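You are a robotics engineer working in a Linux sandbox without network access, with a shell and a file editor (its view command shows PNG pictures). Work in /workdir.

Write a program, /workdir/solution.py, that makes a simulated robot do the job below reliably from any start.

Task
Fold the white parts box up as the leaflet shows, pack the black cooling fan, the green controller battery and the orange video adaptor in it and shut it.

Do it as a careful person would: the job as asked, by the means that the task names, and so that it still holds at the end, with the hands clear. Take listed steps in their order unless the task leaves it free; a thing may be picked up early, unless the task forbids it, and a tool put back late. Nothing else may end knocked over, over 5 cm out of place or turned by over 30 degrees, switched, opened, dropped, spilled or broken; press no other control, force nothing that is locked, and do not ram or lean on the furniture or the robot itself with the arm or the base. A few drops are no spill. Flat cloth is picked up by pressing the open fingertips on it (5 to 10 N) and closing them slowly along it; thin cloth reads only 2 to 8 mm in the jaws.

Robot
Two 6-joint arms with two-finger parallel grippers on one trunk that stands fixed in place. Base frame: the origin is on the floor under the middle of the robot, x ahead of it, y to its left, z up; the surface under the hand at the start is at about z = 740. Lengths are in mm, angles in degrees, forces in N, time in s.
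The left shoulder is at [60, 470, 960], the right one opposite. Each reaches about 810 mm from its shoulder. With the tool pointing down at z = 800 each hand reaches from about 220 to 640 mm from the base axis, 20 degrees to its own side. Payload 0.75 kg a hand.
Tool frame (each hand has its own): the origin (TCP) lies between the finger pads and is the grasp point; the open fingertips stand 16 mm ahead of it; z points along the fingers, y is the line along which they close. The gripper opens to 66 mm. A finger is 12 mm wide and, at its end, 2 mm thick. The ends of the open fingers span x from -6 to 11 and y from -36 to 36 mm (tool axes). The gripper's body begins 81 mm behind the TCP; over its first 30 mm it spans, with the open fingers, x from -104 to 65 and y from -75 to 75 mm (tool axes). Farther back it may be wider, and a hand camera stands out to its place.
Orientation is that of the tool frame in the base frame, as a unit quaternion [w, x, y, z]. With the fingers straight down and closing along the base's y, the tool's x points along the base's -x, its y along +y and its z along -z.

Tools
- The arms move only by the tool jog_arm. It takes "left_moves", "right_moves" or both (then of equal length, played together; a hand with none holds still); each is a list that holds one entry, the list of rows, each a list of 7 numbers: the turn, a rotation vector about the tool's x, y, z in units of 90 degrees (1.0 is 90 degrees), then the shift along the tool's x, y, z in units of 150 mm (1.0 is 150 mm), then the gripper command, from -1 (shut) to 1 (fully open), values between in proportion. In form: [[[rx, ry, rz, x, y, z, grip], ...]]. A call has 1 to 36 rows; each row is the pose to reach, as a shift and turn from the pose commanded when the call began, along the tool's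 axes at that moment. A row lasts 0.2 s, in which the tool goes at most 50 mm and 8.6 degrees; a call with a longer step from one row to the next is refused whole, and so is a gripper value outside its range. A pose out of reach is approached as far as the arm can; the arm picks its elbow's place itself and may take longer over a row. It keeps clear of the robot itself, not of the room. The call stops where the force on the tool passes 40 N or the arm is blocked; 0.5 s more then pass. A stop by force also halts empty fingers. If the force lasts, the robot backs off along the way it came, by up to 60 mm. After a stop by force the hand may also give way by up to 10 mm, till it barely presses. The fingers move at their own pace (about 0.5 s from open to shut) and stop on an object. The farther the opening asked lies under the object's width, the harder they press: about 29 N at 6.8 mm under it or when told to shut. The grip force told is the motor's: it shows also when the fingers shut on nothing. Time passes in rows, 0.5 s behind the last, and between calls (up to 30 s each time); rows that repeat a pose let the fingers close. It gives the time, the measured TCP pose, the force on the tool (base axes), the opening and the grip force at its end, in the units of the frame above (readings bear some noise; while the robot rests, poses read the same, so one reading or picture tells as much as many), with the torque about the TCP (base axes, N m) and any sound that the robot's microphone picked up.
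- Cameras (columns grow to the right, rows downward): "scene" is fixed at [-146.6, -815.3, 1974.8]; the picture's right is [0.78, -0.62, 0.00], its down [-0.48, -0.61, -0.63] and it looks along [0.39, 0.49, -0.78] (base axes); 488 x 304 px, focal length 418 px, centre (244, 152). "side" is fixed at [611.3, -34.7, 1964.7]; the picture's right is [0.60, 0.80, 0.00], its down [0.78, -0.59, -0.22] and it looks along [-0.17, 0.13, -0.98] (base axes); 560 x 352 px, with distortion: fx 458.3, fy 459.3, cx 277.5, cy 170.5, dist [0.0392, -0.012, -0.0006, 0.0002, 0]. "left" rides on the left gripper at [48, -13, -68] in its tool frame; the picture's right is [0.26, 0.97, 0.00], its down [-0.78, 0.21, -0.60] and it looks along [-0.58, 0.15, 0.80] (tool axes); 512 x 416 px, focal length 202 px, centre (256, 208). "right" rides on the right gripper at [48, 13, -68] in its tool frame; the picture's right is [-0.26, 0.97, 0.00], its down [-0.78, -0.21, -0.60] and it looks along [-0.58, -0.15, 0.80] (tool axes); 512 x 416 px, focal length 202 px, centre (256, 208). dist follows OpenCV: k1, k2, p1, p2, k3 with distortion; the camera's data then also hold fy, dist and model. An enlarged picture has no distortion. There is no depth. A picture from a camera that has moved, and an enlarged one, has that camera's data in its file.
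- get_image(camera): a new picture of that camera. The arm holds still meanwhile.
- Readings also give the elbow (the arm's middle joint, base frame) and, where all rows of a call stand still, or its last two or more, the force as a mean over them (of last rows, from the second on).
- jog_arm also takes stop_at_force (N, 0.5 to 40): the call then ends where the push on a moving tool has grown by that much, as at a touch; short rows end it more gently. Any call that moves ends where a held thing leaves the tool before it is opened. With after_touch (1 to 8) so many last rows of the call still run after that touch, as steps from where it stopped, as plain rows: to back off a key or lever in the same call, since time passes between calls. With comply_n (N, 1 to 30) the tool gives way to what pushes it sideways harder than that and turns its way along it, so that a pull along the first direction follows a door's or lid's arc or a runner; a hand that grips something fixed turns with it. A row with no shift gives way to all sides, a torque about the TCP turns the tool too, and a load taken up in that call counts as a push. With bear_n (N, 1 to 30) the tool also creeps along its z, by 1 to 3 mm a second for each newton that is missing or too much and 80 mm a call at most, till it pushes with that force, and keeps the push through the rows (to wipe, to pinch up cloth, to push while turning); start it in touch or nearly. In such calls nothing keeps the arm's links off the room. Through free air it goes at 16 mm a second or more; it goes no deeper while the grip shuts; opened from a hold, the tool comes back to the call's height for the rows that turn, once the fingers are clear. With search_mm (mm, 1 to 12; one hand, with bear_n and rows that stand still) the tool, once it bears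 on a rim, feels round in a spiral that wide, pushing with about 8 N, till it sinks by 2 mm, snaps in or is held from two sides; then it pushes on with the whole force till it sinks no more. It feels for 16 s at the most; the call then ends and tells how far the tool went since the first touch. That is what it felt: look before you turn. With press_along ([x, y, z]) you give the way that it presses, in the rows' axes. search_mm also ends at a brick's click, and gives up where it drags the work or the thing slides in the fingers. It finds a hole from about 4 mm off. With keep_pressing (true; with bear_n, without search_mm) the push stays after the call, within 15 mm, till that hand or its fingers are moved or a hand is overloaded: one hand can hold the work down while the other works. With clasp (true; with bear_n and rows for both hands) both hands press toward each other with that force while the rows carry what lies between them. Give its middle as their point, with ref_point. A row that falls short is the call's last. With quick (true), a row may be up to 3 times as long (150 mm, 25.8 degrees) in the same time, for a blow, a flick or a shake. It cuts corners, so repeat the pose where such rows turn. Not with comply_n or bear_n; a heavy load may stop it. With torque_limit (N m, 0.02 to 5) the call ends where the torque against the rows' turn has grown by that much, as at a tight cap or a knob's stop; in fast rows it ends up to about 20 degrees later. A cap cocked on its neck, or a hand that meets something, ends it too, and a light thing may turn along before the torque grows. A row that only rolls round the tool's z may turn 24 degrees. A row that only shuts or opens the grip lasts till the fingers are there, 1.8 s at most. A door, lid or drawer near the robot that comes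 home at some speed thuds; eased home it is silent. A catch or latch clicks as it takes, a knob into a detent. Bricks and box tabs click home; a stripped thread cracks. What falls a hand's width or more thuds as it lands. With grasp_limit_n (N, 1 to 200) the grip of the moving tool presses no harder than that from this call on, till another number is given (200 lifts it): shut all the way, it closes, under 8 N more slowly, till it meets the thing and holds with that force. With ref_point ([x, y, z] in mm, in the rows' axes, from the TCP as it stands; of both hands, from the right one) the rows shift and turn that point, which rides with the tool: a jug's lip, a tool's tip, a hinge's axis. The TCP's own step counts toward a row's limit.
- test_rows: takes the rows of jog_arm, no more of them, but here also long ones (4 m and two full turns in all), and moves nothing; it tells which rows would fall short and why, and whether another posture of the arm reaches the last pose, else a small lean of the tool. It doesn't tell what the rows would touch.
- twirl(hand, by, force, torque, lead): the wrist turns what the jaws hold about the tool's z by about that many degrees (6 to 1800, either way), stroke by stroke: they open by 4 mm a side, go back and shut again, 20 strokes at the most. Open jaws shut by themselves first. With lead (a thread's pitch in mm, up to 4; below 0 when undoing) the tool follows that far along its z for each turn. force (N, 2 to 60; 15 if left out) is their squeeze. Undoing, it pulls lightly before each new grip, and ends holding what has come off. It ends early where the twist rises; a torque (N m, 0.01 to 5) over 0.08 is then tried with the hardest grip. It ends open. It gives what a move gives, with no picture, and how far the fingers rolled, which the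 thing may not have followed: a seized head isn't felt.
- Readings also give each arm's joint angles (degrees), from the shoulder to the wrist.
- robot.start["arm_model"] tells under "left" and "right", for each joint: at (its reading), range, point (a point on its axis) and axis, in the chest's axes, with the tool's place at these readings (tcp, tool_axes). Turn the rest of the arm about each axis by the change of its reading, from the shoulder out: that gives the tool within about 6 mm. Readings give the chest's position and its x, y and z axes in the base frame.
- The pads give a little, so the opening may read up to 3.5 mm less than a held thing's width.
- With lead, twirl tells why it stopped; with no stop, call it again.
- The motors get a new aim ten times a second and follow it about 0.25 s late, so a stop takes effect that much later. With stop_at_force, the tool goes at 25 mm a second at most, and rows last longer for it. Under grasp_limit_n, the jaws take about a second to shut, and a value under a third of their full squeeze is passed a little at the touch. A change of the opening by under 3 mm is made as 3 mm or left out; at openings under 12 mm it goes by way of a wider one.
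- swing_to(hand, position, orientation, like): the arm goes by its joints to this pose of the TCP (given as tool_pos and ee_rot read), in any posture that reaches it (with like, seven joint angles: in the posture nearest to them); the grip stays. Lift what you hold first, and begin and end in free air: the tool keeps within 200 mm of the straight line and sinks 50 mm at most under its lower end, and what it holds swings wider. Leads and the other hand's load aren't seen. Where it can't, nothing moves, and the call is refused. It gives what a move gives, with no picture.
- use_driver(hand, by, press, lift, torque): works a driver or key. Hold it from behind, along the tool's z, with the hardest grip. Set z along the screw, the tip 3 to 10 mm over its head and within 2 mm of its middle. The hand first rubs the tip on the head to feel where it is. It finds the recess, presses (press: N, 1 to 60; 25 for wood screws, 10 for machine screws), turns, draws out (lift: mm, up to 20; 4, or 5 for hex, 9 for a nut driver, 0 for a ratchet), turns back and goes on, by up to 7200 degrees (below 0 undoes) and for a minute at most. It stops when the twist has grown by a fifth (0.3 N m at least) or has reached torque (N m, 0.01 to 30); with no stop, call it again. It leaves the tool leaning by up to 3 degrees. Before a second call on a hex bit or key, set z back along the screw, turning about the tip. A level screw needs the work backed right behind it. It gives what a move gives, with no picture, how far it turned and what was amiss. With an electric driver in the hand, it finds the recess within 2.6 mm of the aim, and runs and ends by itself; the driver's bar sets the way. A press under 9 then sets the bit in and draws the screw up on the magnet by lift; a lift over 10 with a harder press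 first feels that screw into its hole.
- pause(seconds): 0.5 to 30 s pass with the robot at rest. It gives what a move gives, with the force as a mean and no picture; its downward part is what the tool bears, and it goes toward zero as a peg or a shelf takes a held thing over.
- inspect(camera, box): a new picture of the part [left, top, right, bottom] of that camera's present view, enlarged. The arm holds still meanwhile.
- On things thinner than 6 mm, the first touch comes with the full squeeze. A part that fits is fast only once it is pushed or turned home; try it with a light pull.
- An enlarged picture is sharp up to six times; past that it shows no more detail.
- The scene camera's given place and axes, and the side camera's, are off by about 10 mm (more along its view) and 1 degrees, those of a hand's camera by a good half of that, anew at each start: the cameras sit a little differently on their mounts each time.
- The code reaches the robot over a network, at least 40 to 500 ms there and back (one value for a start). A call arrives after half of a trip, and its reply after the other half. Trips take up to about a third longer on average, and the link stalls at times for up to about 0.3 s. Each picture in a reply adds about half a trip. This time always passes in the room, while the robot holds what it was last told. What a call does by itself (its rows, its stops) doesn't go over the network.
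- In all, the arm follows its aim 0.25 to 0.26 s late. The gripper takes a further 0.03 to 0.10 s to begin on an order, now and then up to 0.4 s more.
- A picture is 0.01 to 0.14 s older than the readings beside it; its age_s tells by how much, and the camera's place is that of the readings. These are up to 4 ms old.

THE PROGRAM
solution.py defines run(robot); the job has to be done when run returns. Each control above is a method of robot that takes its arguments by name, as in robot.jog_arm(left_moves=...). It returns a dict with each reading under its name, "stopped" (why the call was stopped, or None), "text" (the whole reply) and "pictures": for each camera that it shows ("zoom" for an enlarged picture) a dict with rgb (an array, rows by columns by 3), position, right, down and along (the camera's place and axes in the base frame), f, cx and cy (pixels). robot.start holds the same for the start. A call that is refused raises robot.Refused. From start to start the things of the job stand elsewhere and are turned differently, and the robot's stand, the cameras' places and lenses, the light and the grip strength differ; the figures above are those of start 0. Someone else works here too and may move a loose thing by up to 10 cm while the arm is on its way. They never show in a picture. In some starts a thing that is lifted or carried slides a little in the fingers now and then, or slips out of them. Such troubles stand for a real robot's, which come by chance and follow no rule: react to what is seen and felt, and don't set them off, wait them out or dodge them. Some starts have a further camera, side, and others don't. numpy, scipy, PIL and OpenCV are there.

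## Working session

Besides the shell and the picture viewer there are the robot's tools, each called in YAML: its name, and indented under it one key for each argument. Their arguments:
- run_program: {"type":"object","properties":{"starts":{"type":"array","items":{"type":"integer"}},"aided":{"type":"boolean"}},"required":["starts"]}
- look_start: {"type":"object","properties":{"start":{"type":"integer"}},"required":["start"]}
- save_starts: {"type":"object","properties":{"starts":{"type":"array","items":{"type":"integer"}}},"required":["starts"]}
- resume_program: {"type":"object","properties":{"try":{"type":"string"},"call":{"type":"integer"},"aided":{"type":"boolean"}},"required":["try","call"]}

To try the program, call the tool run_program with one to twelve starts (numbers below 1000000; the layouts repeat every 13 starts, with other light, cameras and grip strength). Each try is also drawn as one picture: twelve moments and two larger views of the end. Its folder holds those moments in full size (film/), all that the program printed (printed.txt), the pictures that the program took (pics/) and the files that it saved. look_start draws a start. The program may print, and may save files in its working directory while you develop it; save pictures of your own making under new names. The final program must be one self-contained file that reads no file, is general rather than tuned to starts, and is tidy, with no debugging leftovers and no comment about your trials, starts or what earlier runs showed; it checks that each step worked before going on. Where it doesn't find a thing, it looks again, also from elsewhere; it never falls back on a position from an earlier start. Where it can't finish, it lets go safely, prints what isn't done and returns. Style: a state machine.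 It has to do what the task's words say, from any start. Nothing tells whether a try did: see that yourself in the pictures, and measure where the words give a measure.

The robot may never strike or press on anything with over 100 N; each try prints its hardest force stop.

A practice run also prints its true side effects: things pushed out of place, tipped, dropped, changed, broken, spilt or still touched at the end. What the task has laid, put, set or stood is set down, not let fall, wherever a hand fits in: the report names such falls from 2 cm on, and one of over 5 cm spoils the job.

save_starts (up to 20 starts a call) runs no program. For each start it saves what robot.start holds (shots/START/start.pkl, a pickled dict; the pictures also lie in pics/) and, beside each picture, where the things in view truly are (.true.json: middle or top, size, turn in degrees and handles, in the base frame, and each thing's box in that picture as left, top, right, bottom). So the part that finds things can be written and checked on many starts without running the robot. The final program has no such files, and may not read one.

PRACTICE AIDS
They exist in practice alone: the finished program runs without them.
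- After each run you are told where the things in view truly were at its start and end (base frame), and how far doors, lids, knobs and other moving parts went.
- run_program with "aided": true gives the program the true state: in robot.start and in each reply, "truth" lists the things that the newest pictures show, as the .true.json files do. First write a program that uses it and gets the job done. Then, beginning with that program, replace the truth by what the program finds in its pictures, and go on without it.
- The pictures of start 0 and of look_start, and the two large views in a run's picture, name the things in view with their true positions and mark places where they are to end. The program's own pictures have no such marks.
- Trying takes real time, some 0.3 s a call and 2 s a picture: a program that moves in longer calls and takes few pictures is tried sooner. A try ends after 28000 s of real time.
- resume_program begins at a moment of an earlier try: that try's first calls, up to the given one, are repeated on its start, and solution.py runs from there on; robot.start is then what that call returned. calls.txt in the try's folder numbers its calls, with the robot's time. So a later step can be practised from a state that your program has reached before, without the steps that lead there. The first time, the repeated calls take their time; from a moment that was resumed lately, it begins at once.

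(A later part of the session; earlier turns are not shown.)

```bash
cd /workdir && for s in 25 28 31 33 34 35 36 37 39 40 42 43; do echo "== $s"; grep -A40 -- '--- shut' runs/104_start$s/log.txt | grep -E 'over|flap:|pinned|entered|down|see' | cut -c1-170 | head -16; done
```

```text
== 25
1570s   see #542 hov n282 0.82 d[-0.1  0.7] 0.9 
1586s #546 over: [368, -2, 741] -2 back ear+=90 back=91 lid=67 | l e[ 3.6  2.6 -0.3] F[-6  8  5] w49.6 g0.1
1596s #552 flap: [370, -5, 741] -1 lid=65 flap=75 | r e[ 2.9 -1.2 -2.2] F[ 2 -4 -3] w50.0 g0.1
1602s #557 flap: [370, -7, 741] -1 lid=62 flap=90 | r e[ 3.3 -1.6 -0.8] F[ 1 -3  0] w50.0 g0.0
1608s #562 flap: [370, -8, 741] -2 front=89 flap=101 | r e[ 2.1 -1.4 -1.2] F[ 2 -2 -2] w50.0 g0.1
1611s #564 pinned: [370, -8, 741] -2 back=88 lid=73 flap=108 | r e[-3.   1.2  0.6] F[ 2  0 10] w50.3 g0.4
1614s #565 entered: [370, -8, 741] -2 flap=110 | l e[ 5.7  0.4 10.4] F[-11  16  18] w50.3 g2.6 || e[-2.8  0.9  0.2] F[ 3 -1 11]
1618s #567 down 176 58.5: [365, -19, 741] -1 back ear-=89 top=81 back=86 lid=85 flap=91 | l e[-0.1 -5.2  5.5] F[-5  4  8] w49.6 g0.1
1619s #568 down 178 55.6: [365, -19, 741] -1 lid=88 | l e[-0.2 -4.8  4.8] F[-5  4  7] w49.6 g0.1
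1621s #569 down 180 53.6: [365, -19, 741] -1 flap=89 | l e[-0.2 -4.8  5.1] F[-2  3  6] w49.6 g0.1
1622s #570 down 182 51.7: [365, -19, 741] -1 lid=91 | l e[ 0.  -5.5  5.5] F[-3  4  8] w49.6 g0.2
1624s #571 down 184 49.9: [365, -19, 741] -1 back=88 lid=93 flap=87 | l e[ 0.1 -6.   6. ] F[0 2 7] w50.0 g0.2
1640s   see #576 n352 0.77 d[0.  2.7] 0.2 back=87+2 lid=94-2 flap=85+5 
== 28
1954s   see #703 hov n266 0.80 d[-0.2  1.4] 0.2 
1970s #707 over: [328, 2, 741] 0 back ear+=90 back=91 lid=68 | l e[ 3.8  2.9 -0.9] F[-4  9  5] w49.8 g0.0
1979s #713 flap: [328, 0, 741] 0 lid=66 flap=74 | r e[ 1.6 -2.7 -2.6] F[-2 -9 -2] w50.1 g0.0
1985s #718 flap: [329, -3, 741] 0 lid=63 flap=94 | r e[ 1.8 -1.2  0. ] F[ -4 -11   0] w49.9 g0.1
1991s #723 flap: [329, -4, 741] 0 flap=106 | r e[ 0.7 -0.4 -0.9] F[ 0 -4 -2] w50.2 g0.1
1994s #725 pinned: [329, -3, 741] 0 back=88 lid=74 flap=110 | r e[-1.8  0.4  0.2] F[-2 -7  9] w50.4 g0.7
1997s #726 entered: [329, -4, 741] 0  | l e[ 5.4  0.8 11.5] F[-9 19 21] w50.6 g2.7 || e[-0.9 -0.7  0.2] F[-2 -9  8]
2000s #728 down 176 58.8: [327, -12, 741] 0 back ear-=89 back=86 lid=86 flap=91 | l e[ 2.2 -3.7  5.7] F[-2  3  7] w49.8 g0.1
2002s #729 down 178 55.7: [327, -12, 741] 0 lid=88 | l e[ 2.  -3.6  5. ] F[-1  2  7] w49.8 g0.0
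2003s #730 down 180 53.8: [327, -12, 741] 0 lid=91 flap=88 | l e[ 2.1 -3.7  5.3] F[-2  3  7] w49.8 g0.0
2004s #731 down 182 51.8: [327, -12, 741] 0  | l e[ 2.4 -3.9  5.6] F[-2  2  6] w49.8 g0.0
2006s #732 down 184 50.5: [327, -12, 741] 0 back=88 lid=94 flap=86 | l e[ 2.2 -4.3  6.5] F[0 1 8] w49.9 g0.3
2007s #733 down 186 49.7: [327, -12, 741] 0 back ear-=91 | l e[ 2.2 -4.7  8. ] F[0 2 9] w49.9 g0.4
2024s   see #738 n318 0.74 d[1.2 3. ] -0.4 back ear+=90-6 back ear-=90-7 back=87+4 lid=95-4 flap=85+5 
== 31
1620s   see #615 hov n285 0.84 d[-0.1 -0.5] 0.0 
1634s #619 over: [345, 19, 741] 4 back ear+=90 back=91 lid=68 | l e[ 2.9  0.9 -0.7] F[-5  7  6] w49.9 g0.4
1642s #625 flap: [347, 17, 741] 5 lid=66 flap=74 | r e[ 2.8 -2.2 -1.9] F[ 0 -6 -2] w50.2 g0.1
1647s #630 flap: [348, 15, 741] 5 lid=64 flap=89 | r e[ 3.3 -2.9 -1.4] F[ -5 -12  -1] w49.9 g0.1
1652s #635 flap: [348, 14, 741] 4 flap=104 | r e[ 0.2 -0.7  0.7] F[ -6 -13   0] w50.1 g0.0
1654s #637 pinned: [348, 15, 741] 4 back=86 lid=76 flap=107 | r e[-4.7  1.8 -1.1] F[ 1 -1  9] w50.2 g0.0
1657s #638 entered: [348, 14, 741] 4 front=89 top=81 lid=78 | l e[5.8 0.1 9.5] F[-9 17 19] w50.7 g2.4 || e[-4.4  1.4 -1.8] F[ 1 -3 10]
1660s #640 down 176 58.6: [346, 5, 741] 4 back ear-=89 inner=97 lid=85 flap=91 | l e[ 2.  -4.5  5.5] F[-1  2  7] w49.9 g0.2
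1661s #641 down 178 55.8: [346, 5, 741] 4 lid=87 | l e[ 2.1 -4.6  5. ] F[-2  2  7] w49.9 g0.1
1662s #642 down 180 53.4: [346, 5, 741] 4 lid=90 flap=89 | l e[ 1.7 -4.5  4.9] F[-2  2  7] w49.9 g0.1
1664s #643 down 182 50.8: [346, 5, 741] 4 lid=92 flap=87 | l e[ 2.1 -5.   4.6] F[-3  4  7] w49.9 g0.0
1665s #644 down 184 49.4: [346, 5, 741] 4 back=88 wing-=88 | l e[ 1.9 -5.6  5.5] F[0 0 7] w50.1 g0.2
1680s   see #649 n314 0.73 d[-0.6 -1.9] -0.2 back ear+=90-9 back ear-=90-7 back=87-2 lid=95+2 flap=85+5 
== 33
1714s   see #586 hov n355 0.85 d[-1.1  0.6] 0.3 
1731s #590 over: [341, 5, 741] 4 back ear+=90 back=91 lid=67 | l e[ 3.8  2.1 -0.4] F[-6  8  6] w49.8 g0.4
1740s #596 flap: [343, 2, 741] 5 lid=65 flap=78 | r e[ 2.1 -1.8 -1.9] F[ 0 -4 -4] w50.2 g0.1
1746s #601 flap: [344, 0, 741] 4 lid=62 flap=92 | r e[ 2.3 -2.2 -0.9] F[ -4 -11   0] w50.1 g0.0
1752s #606 flap: [343, 0, 741] 4 flap=108 | r e[-1.   0.8 -1.5] F[ 4  1 -4] w50.5 g0.4
1755s #608 pinned: [342, 0, 741] 4 back=89 lid=71 flap=106 | r e[-3.5 -1.8  0.1] F[-2 -4  6] w50.5 g0.8
1758s #609 entered: [342, 0, 741] 4 back ear-=90 lid=78 | l e[ 5.1 -0.5  6.4] F[-4  9 12] w49.9 g0.2 || e[-2.9 -3.4 -0.4] F[-1 -6  9]
1762s #611 down 176 55.2: [342, 0, 741] 4 back=87 lid=88 flap=90 | l e[ 4.6 -0.1  2.2] F[-3  5  7] w49.6 g0.0
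1763s #612 down 178 53.8: [342, 0, 741] 4  | l e[ 4.7 -0.3  3. ] F[-2  4  6] w49.7 g0.0
1764s #613 down 180 51.6: [342, 0, 741] 4 lid=91 | l e[ 4.5 -0.5  3.1] F[-4  6  8] w49.7 g0.0
1766s #614 down 182 50.3: [342, 0, 741] 4 flap=88 | l e[ 4.6 -0.7  4. ] F[-4  5  7] w49.7 g0.0
1767s #615 down 184 48.5: [342, 0, 741] 4 lid=93 wing-=88 | l e[ 4.7 -1.4  4.5] F[-2  4  8] w49.8 g0.7
1786s   see #620 n298 0.70 d[-0.5  0.5] -0.1 back ear+=90-9 back ear-=90-8 back=88-0 lid=94-3 flap=86+4 REJECTED []
1803s   see #622 n320 0.74 d[0.2 1.7] -0.2 back ear+=90-8 back ear-=90-7 inner=179-4 back=88+1 lid=94-0 flap=86+4 
== 34
1615s   see #571 hov n317 0.83 d[-1.7 -0. ] 0.3 
1631s #575 over: [355, -11, 741] 0 back ear+=90 back=91 lid=66 | l e[3.8 2.6 1. ] F[-6  9  5] w49.7 g0.0
1640s #581 flap: [356, -15, 741] 1 lid=64 flap=77 | r e[-0.2  0.  -2.2] F[ 0 -3 -4] w49.7 g0.0
1645s #586 flap: [357, -16, 741] 1 lid=62 flap=90 | r e[ 0.9 -1.2 -1.1] F[-4 -9  0] w49.7 g0.0
1651s #591 flap: [357, -17, 741] 0 flap=101 | r e[ 0.3 -1.3 -2.1] F[ 2 -2 -4] w49.7 g0.1
1654s #593 pinned: [356, -17, 741] 0 lid=67 flap=103 | r e[-1.4 -1.6  0.6] F[ 0 -6  6] w50.0 g0.3
1657s #594 entered: [356, -17, 741] 0 back ear-=89 back=88 lid=80 flap=106 | l e[4.9 0.3 6. ] F[-6 11 10] w50.0 g0.4 || e[-1.4 -1.5  0.6] F[-2 -6  7]
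1660s #596 down 176 56.1: [356, -17, 741] 0 lid=87 flap=90 | l e[ 4.2 -0.2  3.1] F[-3  6  6] w49.7 g0.2
1661s #597 down 178 53.5: [356, -18, 741] 0 lid=90 | l e[ 4.3 -0.   2.7] F[-6  8  7] w49.7 g0.1
1663s #598 down 180 52.6: [356, -18, 741] 0  | l e[ 4.3 -0.7  4.1] F[-4  6  7] w49.7 g0.4
1664s #599 down 182 50.6: [356, -18, 741] 0 lid=92 flap=88 | l e[ 4.3 -0.9  4.3] F[-4  6  7] w49.7 g0.0
1665s #600 down 184 49.2: [356, -18, 741] 0 back ear-=91 | l e[ 4.4 -1.9  5.2] F[-1  2  7] w49.7 g0.0
1680s   see #605 n234 0.75 d[-1.9 -0.5] -0.1 back ear+=90-6 back ear-=90-6 back=87+0 lid=94-3 flap=85+4 
== 35
1443s   see #553 hov n277 0.84 d[ 0.1 -0.1] 0.1 
1457s #557 over: [372, -6, 741] -2 back ear+=90 back=91 lid=67 | l e[4.7 2.5 0.1] F[-7  9  5] w50.6 g0.6
1465s #563 flap: [373, -8, 741] -1 lid=65 flap=76 | r e[ 2.1 -0.8 -2.1] F[ 0 -3 -4] w49.9 g0.1
1470s #568 flap: [374, -10, 741] -2 lid=62 flap=93 | r e[ 3.  -0.3 -0.5] F[ 4 -1  0] w49.9 g0.0
1475s #573 flap: [374, -11, 741] -2 flap=102 | r e[ 0.8 -1.9 -0.5] F[-3 -9 -1] w49.8 g0.1
1477s #575 pinned: [373, -11, 741] -2 back=88 lid=71 flap=110 | r e[-3.   2.4 -3.1] F[3 1 5] w50.2 g0.0
1480s #576 entered: [373, -12, 741] -2 back=90 flap=112 | l e[ 7.1 -0.2 12.9] F[-8 16 20] w51.4 g2.9 || e[-2.8  1.7 -3.8] F[4 0 7]
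1483s #578 down 176 59.1: [368, -27, 741] -1 back ear-=89 back=86 lid=83 flap=64 | l e[ 1.1 -5.8  6. ] F[-2  2  5] w50.6 g0.2
1484s #579 down 178 56.9: [368, -27, 741] -1 lid=85 flap=56 | l e[ 1.  -5.9  6.1] F[-3  3  8] w50.5 g0.1
1485s #580 down 180 55.9: [369, -27, 741] -1 flap=51 | l e[ 1.  -6.2  7.4] F[-4  3  8] w50.5 g0.0
1486s #581 down 182 54.7: [369, -27, 741] -1 lid=87 flap=43 | l e[ 1.3 -6.9  8.4] F[-6  5  9] w50.5 g0.2
1488s #582 down 184 54.0: [369, -27, 741] -1 back=88 flap=41 | l e[ 1.1 -7.6 10.1] F[-4  4 11] w50.5 g0.6
1489s #583 down 186 53.6: [369, -27, 741] -1  | l e[ 1.2 -8.3 11.9] F[-5  4 12] w50.6 g0.3
1490s #584 down 188 53.4: [369, -27, 741] -1 back ear+=92 back ear-=92 back=90 flap=37 | l e[ 1.  -9.3 13.9] F[-1  0 13] w50.6 g0.6
1492s #586 down 190 52.7: [369, -27, 741] -1 flap=34 | l e[  1.3 -10.   15.6] F[-4  3 14] w50.8 g0.6
1506s   see #592 n43 0.12 d[106.2 131.1] -12.1 back ear+=87-4 back=63+28 lid=60+29 wing-=86+4 flap=52+38 REJECTED ['back', 'lid']
== 36
1799s   see #681 hov n307 0.82 d[-2.9  1.6] -0.6 
1814s #685 over: [406, -38, 741] -10 back ear+=90 back=91 lid=66 | l e[6.6 4.7 0.9] F[-8 11  3] w50.0 g0.1
1822s #691 flap: [406, -41, 741] -9 lid=63 flap=70 | r e[ 2.2 -2.5 -1.5] F[-2 -7  0] w49.6 g0.0
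1827s #696 flap: [407, -42, 741] -9 lid=61 flap=92 | r e[0.9 1.  1.2] F[-1 -5  2] w49.6 g0.1
1832s #700 flap: [407, -43, 741] -9 flap=100 | r e[-0.  -0.2 -0.6] F[-3 -8  0] w49.6 g0.1
1834s #702 pinned: [407, -44, 741] -10 top=81 lid=65 flap=106 | r e[-0.8  1.2  1.3] F[ 3 -1 11] w49.8 g0.0
1837s #703 entered: [407, -44, 741] -10 back ear-=90 lid=72 flap=111 | l e[ 9.   1.4 11.2] F[-8 12 12] w50.4 g1.8 || e[-1.   0.9  0.9] F[ 0 -5 10]
1840s #705 down 176 60.0: [405, -48, 741] -9 back=86 lid=84 flap=91 | l e[ 6.  -0.8  7. ] F[-4  5  6] w49.8 g0.0
1841s #706 down 178 57.0: [405, -47, 741] -9 lid=87 | l e[ 5.6 -1.   6.2] F[-4  6  5] w49.8 g0.0
1842s #707 down 180 54.4: [405, -47, 741] -9 lid=90 flap=89 | l e[ 5.5 -0.9  5.9] F[-5  5  6] w49.8 g0.1
1844s #708 down 182 52.3: [405, -47, 741] -9  | l e[ 5.2 -1.2  6. ] F[-4  5  7] w49.8 g0.0
1845s #709 down 184 51.0: [405, -47, 741] -9 lid=93 flap=87 | l e[ 5.3 -1.7  7. ] F[0 2 7] w50.0 g0.3
1846s #710 down 186 49.8: [405, -47, 741] -9 back=88 | l e[ 5.2 -2.8  8.1] F[1 0 7] w50.0 g0.9
1861s   see #715 n256 0.58 d[1.3 3.4] -0.4 back ear+=90-6 inner=179-6 back=87+4 lid=95-4 flap=85+5 REJECTED []
1874s   see #717 n339 0.68 d[0.7 0.8] -0.8 back ear+=90-6 back ear-=90-6 back=87-0 lid=95-0 flap=85+5 REJECTED []
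1887s   see #719 n339 0.73 d[-1.4 -1.7] -0.6 back ear+=90-6 back ear-=90-6 back=87-3 lid=95+2 wing-=88+5 flap=85+5 
== 37
1877s   see #600 hov n336 0.81 d[-0.1  0.7] -0.1 
1894s #604 over: [366, -3, 741] 4 back ear+=90 back=91 lid=66 | l e[3.9 2.8 0.2] F[-4  8  4] w49.9 g0.1
1904s #610 flap: [367, -5, 741] 4 lid=64 flap=74 | r e[ 1.8 -1.5 -1. ] F[ -8 -12   0] w49.6 g0.0
1910s #615 flap: [368, -7, 741] 4 lid=62 flap=91 | r e[ 1.6 -1.3 -0.5] F[ -6 -12  -2] w49.3 g0.1
1913s #617 flap: [368, -8, 741] 4 flap=104 | r e[0.3 0.1 0.6] F[ -7 -11   0] w49.6 g0.0
1916s #619 pinned: [367, -7, 741] 3 back=88 lid=73 flap=109 | r e[-2.7  2.8 -0.5] F[3 0 7] w49.3 g0.1
1920s #620 entered: [367, -8, 741] 3 flap=111 | l e[ 5.8  0.7 10.9] F[-9 16 19] w50.9 g2.0 || e[-2.2  1.8 -1.4] F[ 2 -2  7]
1923s #622 down 176 57.3: [366, -13, 741] 4 back ear-=89 back=86 lid=86 flap=91 | l e[ 3.8 -2.2  4.3] F[-2  4  7] w49.9 g0.1
1925s #623 down 178 55.8: [366, -13, 741] 4  | l e[ 3.5 -2.1  5. ] F[-2  4  7] w49.9 g0.0
1926s #624 down 180 53.0: [366, -13, 741] 4 lid=90 flap=89 | l e[ 3.6 -2.4  4.5] F[-5  6  6] w49.6 g0.0
1928s #625 down 182 51.3: [366, -13, 741] 4 lid=92 | l e[ 3.5 -2.5  5.1] F[-2  4  7] w49.9 g0.1
1929s #626 down 184 48.7: [366, -13, 741] 4 back=88 lid=94 flap=86 | l e[ 3.5 -3.3  4.7] F[-2  4  8] w49.9 g0.0
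1944s   see #631 n326 0.74 d[-0.4  0.7] -0.1 back ear+=90-7 back ear-=90-7 back=87-2 lid=95+2 flap=85+6 
== 39
1461s   see #543 hov n309 0.82 d[-3.2  0.9] 0.6 
1476s #547 over: [342, 18, 741] 5 back ear+=90 back=91 lid=67 | l e[5.  1.9 1.2] F[-5  8  5] w49.6 g0.2
1484s #553 flap: [343, 16, 741] 6 lid=65 flap=75 | r e[ 2.1 -0.3 -2.2] F[ 6  2 -2] w49.8 g0.0
1489s #558 flap: [344, 14, 741] 6 lid=63 flap=89 | r e[ 2.4 -1.3 -1.4] F[-3 -7 -2] w49.8 g0.0
1490s #559 flap: [344, 14, 741] 5 flap=102 | r e[ 0.5 -0.4  0.5] F[ -6 -12   1] w49.8 g0.1
1493s #561 pinned: [342, 14, 741] 5 back=88 lid=73 flap=108 | r e[-3.9  2.8 -0.5] F[3 0 8] w50.0 g0.0
1495s #562 entered: [343, 14, 741] 5 flap=110 | l e[ 6.6  0.3 11.5] F[-10  18  21] w50.3 g2.8 || e[-3.2  2.1 -1.3] F[ 2 -3  9]
1498s #564 down 176 58.8: [341, 2, 741] 5 back ear-=89 back=86 lid=85 flap=91 | l e[ 2.6 -4.9  5.8] F[-2  1  7] w49.5 g0.0
1499s #565 down 178 56.3: [341, 2, 741] 5 lid=87 | l e[ 2.4 -4.8  5.5] F[-1  1  8] w49.5 g0.2
1500s #566 down 180 53.3: [341, 3, 741] 5 lid=90 flap=89 | l e[ 2.3 -4.3  4.8] F[-4  3  7] w49.5 g0.1
1502s #567 down 182 50.6: [341, 3, 741] 5 lid=93 flap=87 | l e[ 2.4 -4.7  4.4] F[-4  5  8] w49.5 g0.1
1503s #568 down 184 49.0: [341, 3, 741] 5 back ear-=91 back=88 | l e[ 2.6 -5.8  5.1] F[-2  1  6] w49.5 g0.0
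1519s   see #573 n365 0.77 d[-3.8  0.7] 0.7 back ear+=90-8 back ear-=90-7 inner=179+5 back=87-1 lid=95+1 flap=85+5 
== 40
1482s   see #580 hov n292 0.81 d[ 0.1 -0. ] -0.6 
1497s #584 over: [372, -23, 741] 1 back ear+=90 back=91 lid=68 | l e[ 5.6  2.4 -0.4] F[-6  9  5] w49.9 g0.1
1504s #590 flap: [372, -25, 741] 1 flap=75 | r e[ 0.4 -1.3 -1.4] F[-2 -5 -1] w49.9 g0.0
1509s #595 flap: [373, -26, 741] 1 lid=66 flap=93 | r e[ 0.9 -0.1 -0.8] F[ 0 -4 -3] w50.1 g0.0
1514s #600 flap: [373, -27, 741] 1 flap=111 | r e[0.2 4.7 1.4] F[2 0 2] w50.4 g0.5
1517s #602 pinned: [372, -26, 741] 0 top=82 inner=97 lid=72 flap=108 | r e[-1.1  2.9  1.2] F[ 6  2 14] w49.9 g0.0
1519s #603 entered: [372, -26, 741] 0 back ear-=90 top=84 inner=95 flap=110 | l e[ 5.6  1.7 10.6] F[-6 11 16] w50.4 g0.8 || e[-1.2  2.1  0.7] F[ 4  0 12]
1522s #605 down 176 55.4: [372, -27, 741] 0 back=88 lid=88 flap=91 | l e[5.5 1.6 2.4] F[-5  9  5] w49.9 g0.1
1523s #606 down 178 53.2: [372, -27, 741] 0 lid=90 flap=89 | l e[5.2 1.4 2.5] F[-5  7  6] w49.9 g0.1
1525s #607 down 180 52.0: [372, -27, 741] 0  | l e[5.2 1.1 3.5] F[-4  6  6] w49.9 g0.1
1526s #608 down 182 50.3: [372, -27, 741] 0 lid=92 | l e[5.2 0.4 4.1] F[-5  8  7] w49.9 g0.0
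1527s #609 down 184 49.1: [372, -27, 741] 0 back ear+=92 back ear-=92 back=90 | l e[ 5.3 -0.7  5.1] F[-2  4  7] w49.9 g0.0
1543s   see #614 n304 0.68 d[-1.7 -0.3] 0.3 back ear+=89-8 back ear-=89-10 back=87-2 lid=94+1 flap=86+4 REJECTED []
1561s   see #616 n370 0.85 d[ 1.  -0.8] 0.2 back ear+=89-8 back ear-=89-8 back=87-0 lid=94+0 flap=86+4 
== 42
1850s   see #641 hov n291 0.80 d[-0.9  0.3] 0.3 
1867s #645 over: [375, -9, 741] -3 back ear+=90 back=91 lid=68 | l e[ 5.6  4.3 -0.3] F[-5  8  5] w50.0 g0.1
1876s #651 flap: [375, -11, 741] -2 lid=66 flap=76 | r e[ 1.1 -1.4 -2. ] F[-2 -6 -3] w50.2 g0.0
1881s #656 flap: [376, -13, 741] -3 lid=63 flap=95 | r e[1.9 0.5 0.3] F[ 2 -4 -1] w50.0 g0.0
1887s #661 flap: [376, -14, 741] -3 flap=107 | r e[-0.7  1.5  0.6] F[-7 -9  2] w50.2 g0.1
1890s #663 pinned: [375, -13, 741] -3 back=89 lid=72 flap=110 | r e[-2.4  2.1 -1. ] F[ 1  0 11] w50.4 g0.2
1893s #664 entered: [375, -14, 741] -3 top=82 | l e[ 6.6  0.9 12.1] F[-10  18  19] w50.9 g3.3 || e[-1.8  1.4 -1.4] F[ 2 -2 12]
1896s #666 down 176 59.6: [370, -25, 741] -3 back ear-=89 back=86 lid=85 flap=91 | l e[ 0.7 -5.5  6.6] F[-4  3  6] w50.0 g0.1
1898s #667 down 178 57.6: [370, -25, 741] -3 lid=87 | l e[ 0.6 -5.6  6.8] F[-4  4  7] w50.0 g0.0
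1899s #668 down 180 54.4: [370, -25, 741] -3 lid=90 flap=89 | l e[ 0.2 -5.9  5.9] F[-2  2  6] w50.0 g0.0
1901s #669 down 182 51.1: [370, -25, 741] -3 lid=93 flap=87 | l e[ 0.4 -6.2  4.9] F[-5  5  7] w50.0 g0.0
1902s #670 down 184 50.1: [370, -25, 741] -3  | l e[ 0.5 -6.3  6.1] F[-1  0  5] w50.0 g0.0
1903s #671 down 186 49.3: [370, -25, 741] -3 lid=95 flap=85 | l e[ 0.3 -6.5  7.6] F[-1  1  9] w50.0 g0.1
1917s   see #676 n253 0.71 d[-0.6 -0.1] -0.0 back ear+=89-6 back ear-=90-6 back=87-0 lid=95+1 flap=85+5 REJECTED []
1930s   see #678 n288 0.72 d[0.9 1.1] -0.2 back ear+=89-6 back ear-=90-6 back=87+0 lid=95-0 flap=85+5 
== 43
1614s   see #598 hov n275 0.85 d[1.9 0.4] 0.4 
1630s #602 over: [371, -43, 741] 0 back ear+=90 back=91 lid=67 | l e[ 5.6  3.8 -0.5] F[-5  9  5] w50.0 g0.1
1639s #608 flap: [372, -48, 741] 0 lid=63 flap=71 | r e[ 2.9 -3.7 -1.9] F[-1 -7 -2] w50.0 g0.1
1642s #611 flap: [373, -49, 741] 0 lid=61 flap=94 | r e[ 1.1 -0.2  0.3] F[ -6 -12   0] w50.0 g0.0
1648s #616 flap: [373, -49, 741] 0 flap=104 | r e[ 0.8 -0.1 -1.1] F[-2 -5 -2] w50.0 g0.1
1650s #618 pinned: [371, -50, 741] -1 back=89 lid=70 flap=111 | r e[-4.7  1.3 -3.2] F[-2 -4  3] w50.4 g0.6
1653s #619 entered: [372, -52, 741] -1  | l e[ 7.8 -0.7 12.9] F[-8 16 18] w50.8 g2.9 || e[-3.8 -0.6 -4.2] F[-2 -6  5]
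1656s #621 down 176 60.4: [370, -60, 741] 0 back ear-=89 top=82 back=86 lid=83 flap=91 | l e[ 4.2 -5.1  7.4] F[-4  4  7] w49.7 g0.0
1658s #622 down 178 57.5: [370, -60, 741] 0 lid=86 | l e[ 4.3 -4.7  6.7] F[-2  2  7] w49.7 g0.0
1659s #623 down 180 55.3: [370, -60, 741] 0 lid=88 | l e[ 3.8 -5.   6.8] F[-1  1  7] w49.7 g0.1
1660s #624 down 182 53.4: [370, -60, 741] 0 lid=90 flap=89 | l e[ 3.7 -4.9  7.2] F[-1  1  7] w49.7 g0.1
1661s #625 down 184 51.9: [370, -60, 741] 0  | l e[ 3.8 -5.3  8. ] F[2 0 7] w50.0 g0.0
1663s #626 down 186 49.6: [370, -60, 741] 0 lid=94 flap=86 | l e[ 3.6 -5.2  7.9] F[0 1 7] w49.7 g0.1
1677s   see #631 n230 0.83 d[ 5.4 -0.9] 0.8 side+=90-57 back ear+=90-9 back=87-1 lid=95+1 flap=85+5 WRONG
```

```bash
cd /workdir && cat src/d_look.py && sed -n 1,206p src/b_box.py
```

```text
# ---------------------------------------------------------------- looking

SIGHT = unit(vec(-0.25, 0, 1))      # the way, in the tool's axes, in which its camera sees clear of the fingers


def apart(q, other):
    return np.linalg.norm((q - other) * (1, 1.5, 1, 0.7, 1, 0.3))


def viewpoints(rig, arm, target, near, far, spread, room=25, count=60):
    """Postures with that much room about them, from which the hand's camera looks at about the target."""
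    uniform, things, found = rig.random.uniform, rig.box.spheres(), []
    z = unit(np.c_[uniform(-0.9, 0.9, (5000, 2)), -np.ones(5000)])
    y = unit(np.cross(z, uniform(-1, 1, z.shape) * (1, 1, 0)))
    axes = np.stack([np.cross(y, z), y, z], -1)
    cameras = target + uniform(-spread, spread, z.shape) * (1, 1, 0) - axes @ SIGHT * uniform(near, far, (len(z), 1))
    postures = arm.true.estimate(cameras - axes @ arm.mount[0], axes, 565)
    for q in postures[(arm.true.margin(postures) > 6) & (postures[:, 4] > 12) & (np.abs(postures[:, 3]) < 100)]:
        if len(found) < count and rig.clearance(arm, q, things) > room:
            found.append(q)
    return found


def visit(rig, arm, postures, most):
    """Takes pictures from so many of these postures, in their order, leaving out those that are like an earlier one."""
    rig.open(arm)
    visited = []
    for q in postures:
        if len(visited) < most and all(apart(q, other) > 25 for other in visited):
            visited.append(q)
            try:
                rig.travel(arm, q)
            except Unreachable:
                continue
            yield rig.view(arm)


def note_items(rig, view):
    """Takes note of the things that the picture shows; gives their names."""
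    found = {name: find_item(view, name, rig.box) for name in THINGS}
    found = {name: item for name, item in found.items() if item and np.linalg.norm(item.middle - view.place) < 480}
    rig.items.update(found)
    rig.far_limit = max([rig.far_limit] + [item.middle[0] + 30 for item in found.values()])
    return list(found)


def survey(rig, arm):
    """Measures the box, and the creases that are in doubt, from where they show best; if need be from elsewhere."""
    visited = []
    for attempt in range(5):
        box, frames = rig.box, rig.box.frames()
        spots = [frames[name][0] @ SAMPLES[name][0].mean(0) + frames[name][1] for name in rig.doubts]
        postures = viewpoints(rig, arm, np.mean([box.middle, *spots, *spots], 0), 200 + 25 * attempt, 330 + 25 * attempt, 40)
        postures = [q for q in postures if all(apart(q, other) > 30 for other in visited)]
        postures.sort(key=lambda q: vagueness(arm.foreseen(q), box, rig.doubts) + apart(q, arm.q) / 250)
        for view in itertools.islice(visit(rig, arm, postures, 4), 1):
            visited.append(arm.q)
            fit = recognise_box(view, box, rig.doubts)
            if fit.count > 90 and fit.share > 0.62:
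                rig.adopt(fit.box)
            note_items(rig, view)
            if fit.count > 90 and fit.share > 0.72 - 0.025 * attempt:
                rig.doubts = {name: limits for name, limits in rig.doubts.items() if attempt < 2 and not fit.shows(name)}
                if not rig.doubts:
                    return
    raise Failed('the box does not show as it should')


def find_thing(rig, name):
    """Looks for a thing: first where it was last seen, then all over the table."""
    spots = [rig.items[name].middle] if name in rig.items else []
    spots += [vec(x, y, TABLE) for x, y in ((470, -150), (590, -170), (340, -120), (560, 40), (360, 60), (470, -320),
                                            (470, 220), (470, 400))]
    for spot in spots:
        arm = rig.right if spot[1] < 70 else rig.left
        rig.park(rig.other(arm))
        postures = viewpoints(rig, arm, spot, 260, 360, 15)
        postures.sort(key=lambda q: apart(q, arm.q) / 300 + unit(spot - arm.camera(q)[0])[2])
        for view in visit(rig, arm, postures, 2):
            if name in note_items(rig, view):
                return
    raise Failed(f'the {name} does not show')

# ---------------------------------------------------------------- the box

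CARD = 2.8


def mirrored(outline):
    return [(-u, v) for u, v in reversed(outline)]


def symmetric(outline):
    return outline + mirrored(outline)


SIDE = [(86.5, -73.2), (131, -73.2), (131, 73.2), (86.5, 73.2)]
FRONT_EAR = [(89, -73.2), (89, -131.3), (119, -131.3), (129, -113), (129, -73.2)]
BACK_EAR = [(129, 73.2), (129, 106.5), (118, 125.6), (89, 125.6), (89, 73.2)]
WING = [(81.7, 127), (91, 130.7), (100, 138.8), (111, 153), (118.8, 169), (118.8, 244), (81.7, 257.3)]
SLOT = [(29.7, -72.5), (29.7, -67.5), (66.5, -67.5), (66.5, -72.5)]

# The flat blank in the floor's axes (u across, v toward the lid).
# name: the panel it hangs on, the middle of the crease, the way from there onto it, the outline
PANELS = {
    'floor': (None, (0, 0), (0, 1), symmetric([(86.5, -76.6), (86.5, 76.6)])),
    'side+': ('floor', (86.5, 0), (1, 0), SIDE),
    'side-': ('floor', (-86.5, 0), (-1, 0), mirrored(SIDE)),
    'front ear+': ('side+', (109, -73.2), (0, -1), FRONT_EAR),
    'front ear-': ('side-', (-109, -73.2), (0, -1), mirrored(FRONT_EAR)),
    'back ear+': ('side+', (109, 73.2), (0, 1), BACK_EAR),
    'back ear-': ('side-', (-109, 73.2), (0, 1), mirrored(BACK_EAR)),
    'front': ('floor', (0, -76.6), (0, -1), symmetric([(86.5, -121.7), (86.5, -76.6)])),
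    'top': ('front', (0, -121.7), (0, -1), symmetric([(83.5, -128.4), (83.5, -121.7)])),
    'inner': ('top', (0, -128.4), (0, -1),
              symmetric([(31, -171), (31.5, -174), (64, -174), (64.5, -171), (80.4, -171), (83.5, -128.4)])),
    'back': ('floor', (0, 76.6), (0, 1), symmetric([(86, 76.6), (86, 121.7)])),
    'lid': ('back', (0, 121.7), (0, 1), symmetric([(81.7, 121.7), (81.7, 264.8)])),
    'wing+': ('lid', (81.7, 203), (1, 0), WING),
    'wing-': ('lid', (-81.7, 203), (-1, 0), mirrored(WING)),
    'flap': ('lid', (0, 264.8), (0, 1), symmetric([(77, 264.8), (65.5, 301.3)])),
}


def ancestry(name):
    return [name] + ancestry(PANELS[name][0]) if name else []


def outline_samples(name, step=4.0):
    """Points along a panel's outline: place, outward normal, and whether the card is cut there."""
    shapes = [np.float32(panel[3]) for panel in PANELS.values()]
    _, crease, way, outline = PANELS[name]
    rows = []
    for loop in [outline] + ([SLOT, mirrored(SLOT)] if name == 'floor' else []):
        for a, b in zip(np.array(loop, float), np.roll(loop, -1, axis=0)):
            normal, count = unit(b - a)[::-1] * (1, -1), int(np.linalg.norm(b - a) // step)
            for point in a + (b - a) * (np.arange(count)[:, None] + 0.5) / count:
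                beyond = tuple(map(float, point + normal / 2))
                cut = loop is not outline or not any(cv2.pointPolygonTest(s, beyond, False) > 0 for s in shapes)
                if cut or abs(np.dot(point - crease, way)) < 0.1:
                    rows.append([*point, CARD / 2, *normal, 0, cut])
    rows = np.array(rows)
    return rows[:, :3], rows[:, 3:6], rows[:, 6] > 0


def convex(outline):
    """The outward normals of an outline's convex hull, and how far out each side lies."""
    hull = cv2.convexHull(np.float32(outline))[:, 0]
    normals = unit(np.roll(hull, -1, axis=0) - hull)[:, ::-1] * (1, -1)
    return normals, (hull * normals).sum(1)


SAMPLES = {name: outline_samples(name) for name in PANELS}
HULLS = {name: convex(panel[3]) for name, panel in PANELS.items()}
CREASES, SIDES = list(PANELS)[1:], ('side+', 'side-')
CARRIED = {name: [other for other in PANELS if name in ancestry(other)] for name in PANELS}


class Box:
    """Where the box lies and how far each crease is folded."""

    def __init__(self, x, y, yaw):
        self.middle, self.yaw = vec(x, y, TABLE), yaw
        self.angle = {name: 0.0 for name in PANELS}

    @property
    def axes(self):
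        return rot(Z, self.yaw)

    @property
    def place(self):
        return vec(*self.middle[:2], self.yaw)

    def at(self, u, v, height=0.0):
        return self.middle + self.axes @ (u, v, height)

    def local(self, point):
        return (point - self.middle) @ self.axes

    def placed(self, x, y, yaw):
        new = Box(x, y, yaw)
        new.angle = dict(self.angle)
        return new

    def rolled(self):
        """The box with its front wall rolled in."""
        new = self.placed(*self.place)
        new.angle.update(dict.fromkeys((*SIDES, 'front ear+', 'front ear-', 'front'), 89.0), top=80.0, inner=98.0)
        return new

    def folded(self, name):
        """A crease's angle. The two creases of the wall's narrow top count as one, the inner wall's."""
        return self.angle[name] + self.angle['top'] * (name == 'inner')

    def fold(self, name, angle):
        self.angle[name] = angle - self.angle['top'] * (name == 'inner')

    def covered(self, name):
        """Whether the panel is a front ear that the raised wall hides too much to go by."""
        return name.startswith('front ear') and self.angle['front'] > 25

    def frames(self):
        """For each panel, the turn and shift that take its flat coordinates into the room."""
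        frames = {'floor': (self.axes, self.middle)}
        for name, (parent, crease, way, _) in list(PANELS.items())[1:]:
            turn, pivot = rot(np.cross((*way, 0), Z), self.angle[name]), vec(*crease, CARD / 2)
            R, t = frames[parent]
            frames[name] = R @ turn, R @ (pivot - turn @ pivot) + t
        return frames

    def spheres(self):
        """The box's outlines as spheres, to keep clear of."""
        points = np.vstack([SAMPLES[name][0][::4] @ R.T + t for name, (R, t) in self.frames().items()])
        return np.c_[points, np.full(len(points), 6.0)]

    def hides(self, eye, points):
        """Which of the points the card hides from the eye."""
        hidden = np.zeros(len(points), bool)
        for name, (R, t) in self.frames().items():
            start, ends = (eye - t) @ R - Z * CARD / 2, (points - t) @ R - Z * CARD / 2
            behind = ends[:, 2] * np.sign(start[2]) < -0.6 * CARD
            hits = start[:2] + (ends[behind] - start)[:, :2] * (start[2] / (start[2] - ends[behind, 2:]))
            hidden[behind] |= (hits @ HULLS[name][0].T - HULLS[name][1]).max(1) < 1.5
        return hidden

    def edges(self, eye, names=PANELS):
        """The edges of these panels that show from the eye: points, tangents, the way to the darker side, whether
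        that way is certain, and the panel of each."""
        parts, frames = [], self.frames()
        for name in names:
            (points, normals, cut), (R, t) = SAMPLES[name], frames[name]
            points, normals = points @ R.T + t, normals @ R.T
            inside, parent = np.sign(R[:, 2] @ (eye - points[0])), frames[PANELS[name][0] or name][0]
            corner = min(inside, np.sign(parent[:, 2] @ (eye - points[~cut].mean(0)))) if not cut.all() else inside
            face, bend = R[:, 2] * inside, np.tan(np.radians(min(self.angle[name], 100) / 2))
            rim_shows = cut & (((eye - points) * normals).sum(1) > 0)
            on_table = cut & (points[:, 2] < TABLE + 2 * CARD) & (abs(face[2]) > 0.98)
            tangents, panel = np.cross(face, normals), np.full(len(cut), name, object)
            near = points + np.where(cut[:, None], face, R[:, 2] * corner - normals * bend * max(corner, -0.4)) * CARD / 2
            columns = near, tangents, np.where(rim_shows[:, None], normals - face, normals), rim_shows | on_table, panel
            parts.append([column[cut | (self.angle[name] > 35)] for column in columns])
            wide = rim_shows & ((unit(eye - points) * normals).sum(1) > 0.45) & (points[:, 2] > TABLE + 2 * CARD)
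            columns = points - face * CARD / 2, tangents, face + 0 * normals, wide, panel
            parts.append([column[wide] for column in columns])
        columns = [np.concatenate(column) for column in zip(*parts)]
        shown = ~self.hides(eye, columns[0]) & ~np.isin(columns[4], [name for name in names if self.covered(name)])
        return [column[shown] for column in columns]

    def turning(self, points, owners):
        """For each crease: how far these points, which lie on those panels, move for a degree of folding."""
        frames, moves = self.frames(), []
        for name in CREASES:
            (_, crease, way, _), (R, t) = PANELS[name], frames[PANELS[name][0]]
            swing = np.cross(R @ np.cross((*way, 0), Z), points - (R @ (*crease, CARD / 2) + t))
            moves.append(np.radians(swing) * np.isin(owners, CARRIED[name])[:, None])
        return np.array(moves)


# ---------------------------------------------------------------- the things to pack

HEIGHT = 16.0
THINGS = {  # name: length, width, place in the box (u, v)
    'battery': (54, 34, (-30, 31)),
    'adaptor': (52, 32, (31, 31)),
    'fan': (50, 50, (-8, -28)),
}


class Item:
    """A thing to pack, with its length along the yaw."""

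    def __init__(self, name, x, y, yaw, floor=0.0):
        self.name, self.middle, self.yaw = name, vec(x, y, TABLE + floor), yaw
        self.length, self.width, self.slot = THINGS[name]
        self.symmetry = 90 if self.length == self.width else 180

    def corners(self):
        half = vec(self.length, self.width) / 2
        points = [(*((half - cut) * signs), z) for signs in itertools.product((-1, 1), repeat=2)
                  for cut in ((0, 2.5), (2.5, 0)) for z in (0, HEIGHT)]
        return self.middle + points @ rot(Z, self.yaw).T

    def spheres(self):
        spots = itertools.product(*(np.linspace(8 - size / 2, size / 2 - 8, 4) for size in (self.length, self.width)))
        return np.array([(*(self.middle + rot(Z, self.yaw) @ (*spot, HEIGHT / 2)), 9.0) for spot in spots])

    def inside(self, box):
        return bool(np.all(np.abs(box.local(self.middle)[:2]) < (75, 62)))
```

```bash
cd /workdir && grep -A60 -- '--- shut' runs/104_start35/log.txt | sed -n 16,62p | cut -c1-200; grep -c -- '--- shut' runs/10[0-3]_*/log.txt runs/09*_*/log.txt 2>/dev/null | grep -v ':[01]$'
```

```text
1490s RESTATED [ 1.  -9.3 13.9]
1492s #586 down 190 52.7: [369, -27, 741] -1 flap=34 | l e[  1.3 -10.   15.6] F[-4  3 14] w50.8 g0.6
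1492s RESTATED [  1.3 -10.   15.6]
1506s   see #592 n43 0.12 d[106.2 131.1] -12.1 back ear+=87-4 back=63+28 lid=60+29 wing-=86+4 flap=52+38 REJECTED ['back', 'lid']
1538s   see #594 n261 0.40 d[  2.8 -42.2] 179.7 front=89-7 back=52+46 lid=52-18 flap=52+35 REJECTED ['back', 'lid']
1570s   see #596 n175 0.54 d[-1.6 33.1] -0.0 back ear-=86-6 back=52+35 lid=52-15 wing-=85+5 flap=52+38 REJECTED ['back']
1593s   see #599 n226 0.71 d[1.5 2.4] -0.6 back=52-26 lid=52+29 wing-=85+5 flap=52+35 REJECTED ['back', 'lid']
1593s STATE shut #599 cpu 298
1593s #599 --- slide right pinch [ 86.5 -35.   25.9] to [345. -75. 365.]: [288, -88, 741] -1 back ear+=86 back ear-=86 back=52 lid=52 flap=52
1615s   see #602 hov n146 0.77 d[-1.1 -1.1] -0.2 
1629s   see #607 n204 0.66 d[-0.4 -0.2] 0.1 side+=89-0 back=52-25 lid=51+28 wing-=85+5 flap=52+35 REJECTED []
1638s   see #609 n389 0.62 d[-1.3 -0.5] -0.0 side+=89-0 back=51-24 lid=51+27 flap=52+35 REJECTED []
1646s   see #611 n464 0.69 d[-0.4 -0.7] -0.0 side+=89+0 inner=179+4 back=51-24 lid=51+28 flap=52+36 REJECTED []
1646s #611 --- shut: [347, -77, 741] 5 
1661s   see #614 hov n285 0.78 d[-0.8 -0.1] 0.0 
1670s #618 over: [348, -79, 741] 5 back ear+=90 back ear-=90 back=91 lid=59 | l e[ 2.5  3.6 -1.7] F[-7 10  6] w50.6 g0.1
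1678s #624 flap: [349, -84, 741] 5 back=87 flap=60 | r e[-0.1  0.8 -1.1] F[ 2  1 -2] w50.2 g0.1
1681s #627 flap: [349, -84, 741] 5 back=89 lid=53 flap=76 | r e[-0.3  0.5  0.3] F[-6 -8  1] w50.2 g0.6
1682s #628 flap: [349, -84, 741] 5 lid=51 flap=85 | r e[-0.1 -0.6 -0.2] F[-7 -9  0] w50.2 g0.4
1685s #630 pinned: [349, -86, 741] 5 back=87 lid=57 flap=94 | r e[-2.  -0.3 -4.4] F[ 2 -1  3] w50.0 g0.1
1687s #631 entered: [355, -113, 741] 4 back=90 lid=51 flap=146 | l e[7.3 5.7 1.7] F[-8 16  8] w50.6 g0.4 || e[ 1.2 -6.1 -5.7] F[ 3 -3  4]
1690s #633 down 176 56.4: [356, -134, 741] 6 back=82 lid=60 flap=86 | l e[4.5 2.2 3.4] F[-7 10  6] w50.5 g0.1
1691s #634 down 178 56.8: [356, -135, 741] 6 back=86 lid=56 flap=91 | l e[ 4.9 -1.1  6. ] F[-4 10  7] w50.6 g0.8
1692s #635 down 180 56.9: [356, -135, 741] 6 lid=54 | l e[ 4.9 -1.6  8.4] F[-4 10 10] w50.6 g0.8
1694s #636 down 182 56.9: [356, -135, 741] 6 back=89 lid=52 flap=94 | l e[ 5.4 -3.1 10.6] F[-6 10 12] w50.6 g0.4
1695s #637 down 184 56.9: [356, -135, 741] 6 lid=50 flap=96 | l e[ 5.6 -4.7 13. ] F[-4  8 12] w50.6 g0.2
1696s #638 down 186 57.1: [357, -136, 741] 6 back=91 | l e[ 6.  -5.8 15.4] F[-3  6 14] w50.8 g0.7
1696s RESTATED [ 6.  -5.8 15.4]
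1709s   see #644 n133 0.47 d[42.9 -3.7] 1.1 back=52+12 lid=52-15 flap=76+12 REJECTED ['back', 'lid']
1738s   see #646 n208 0.58 d[-15.2  19.8] -89.9 front=89-4 inner=179+5 back=52+34 lid=52-9 flap=76+12 REJECTED ['back', 'lid']
1764s   see #648 n266 0.85 d[ 0.9 -1.7] -0.1 back=52-0 lid=52-0 flap=76+11 WRONG
1764s STATE shut #648 cpu 370
runs/102_start15/log.txt:2
runs/102_start18/log.txt:2
runs/102_start20/log.txt:2
runs/102_start25/log.txt:2
```

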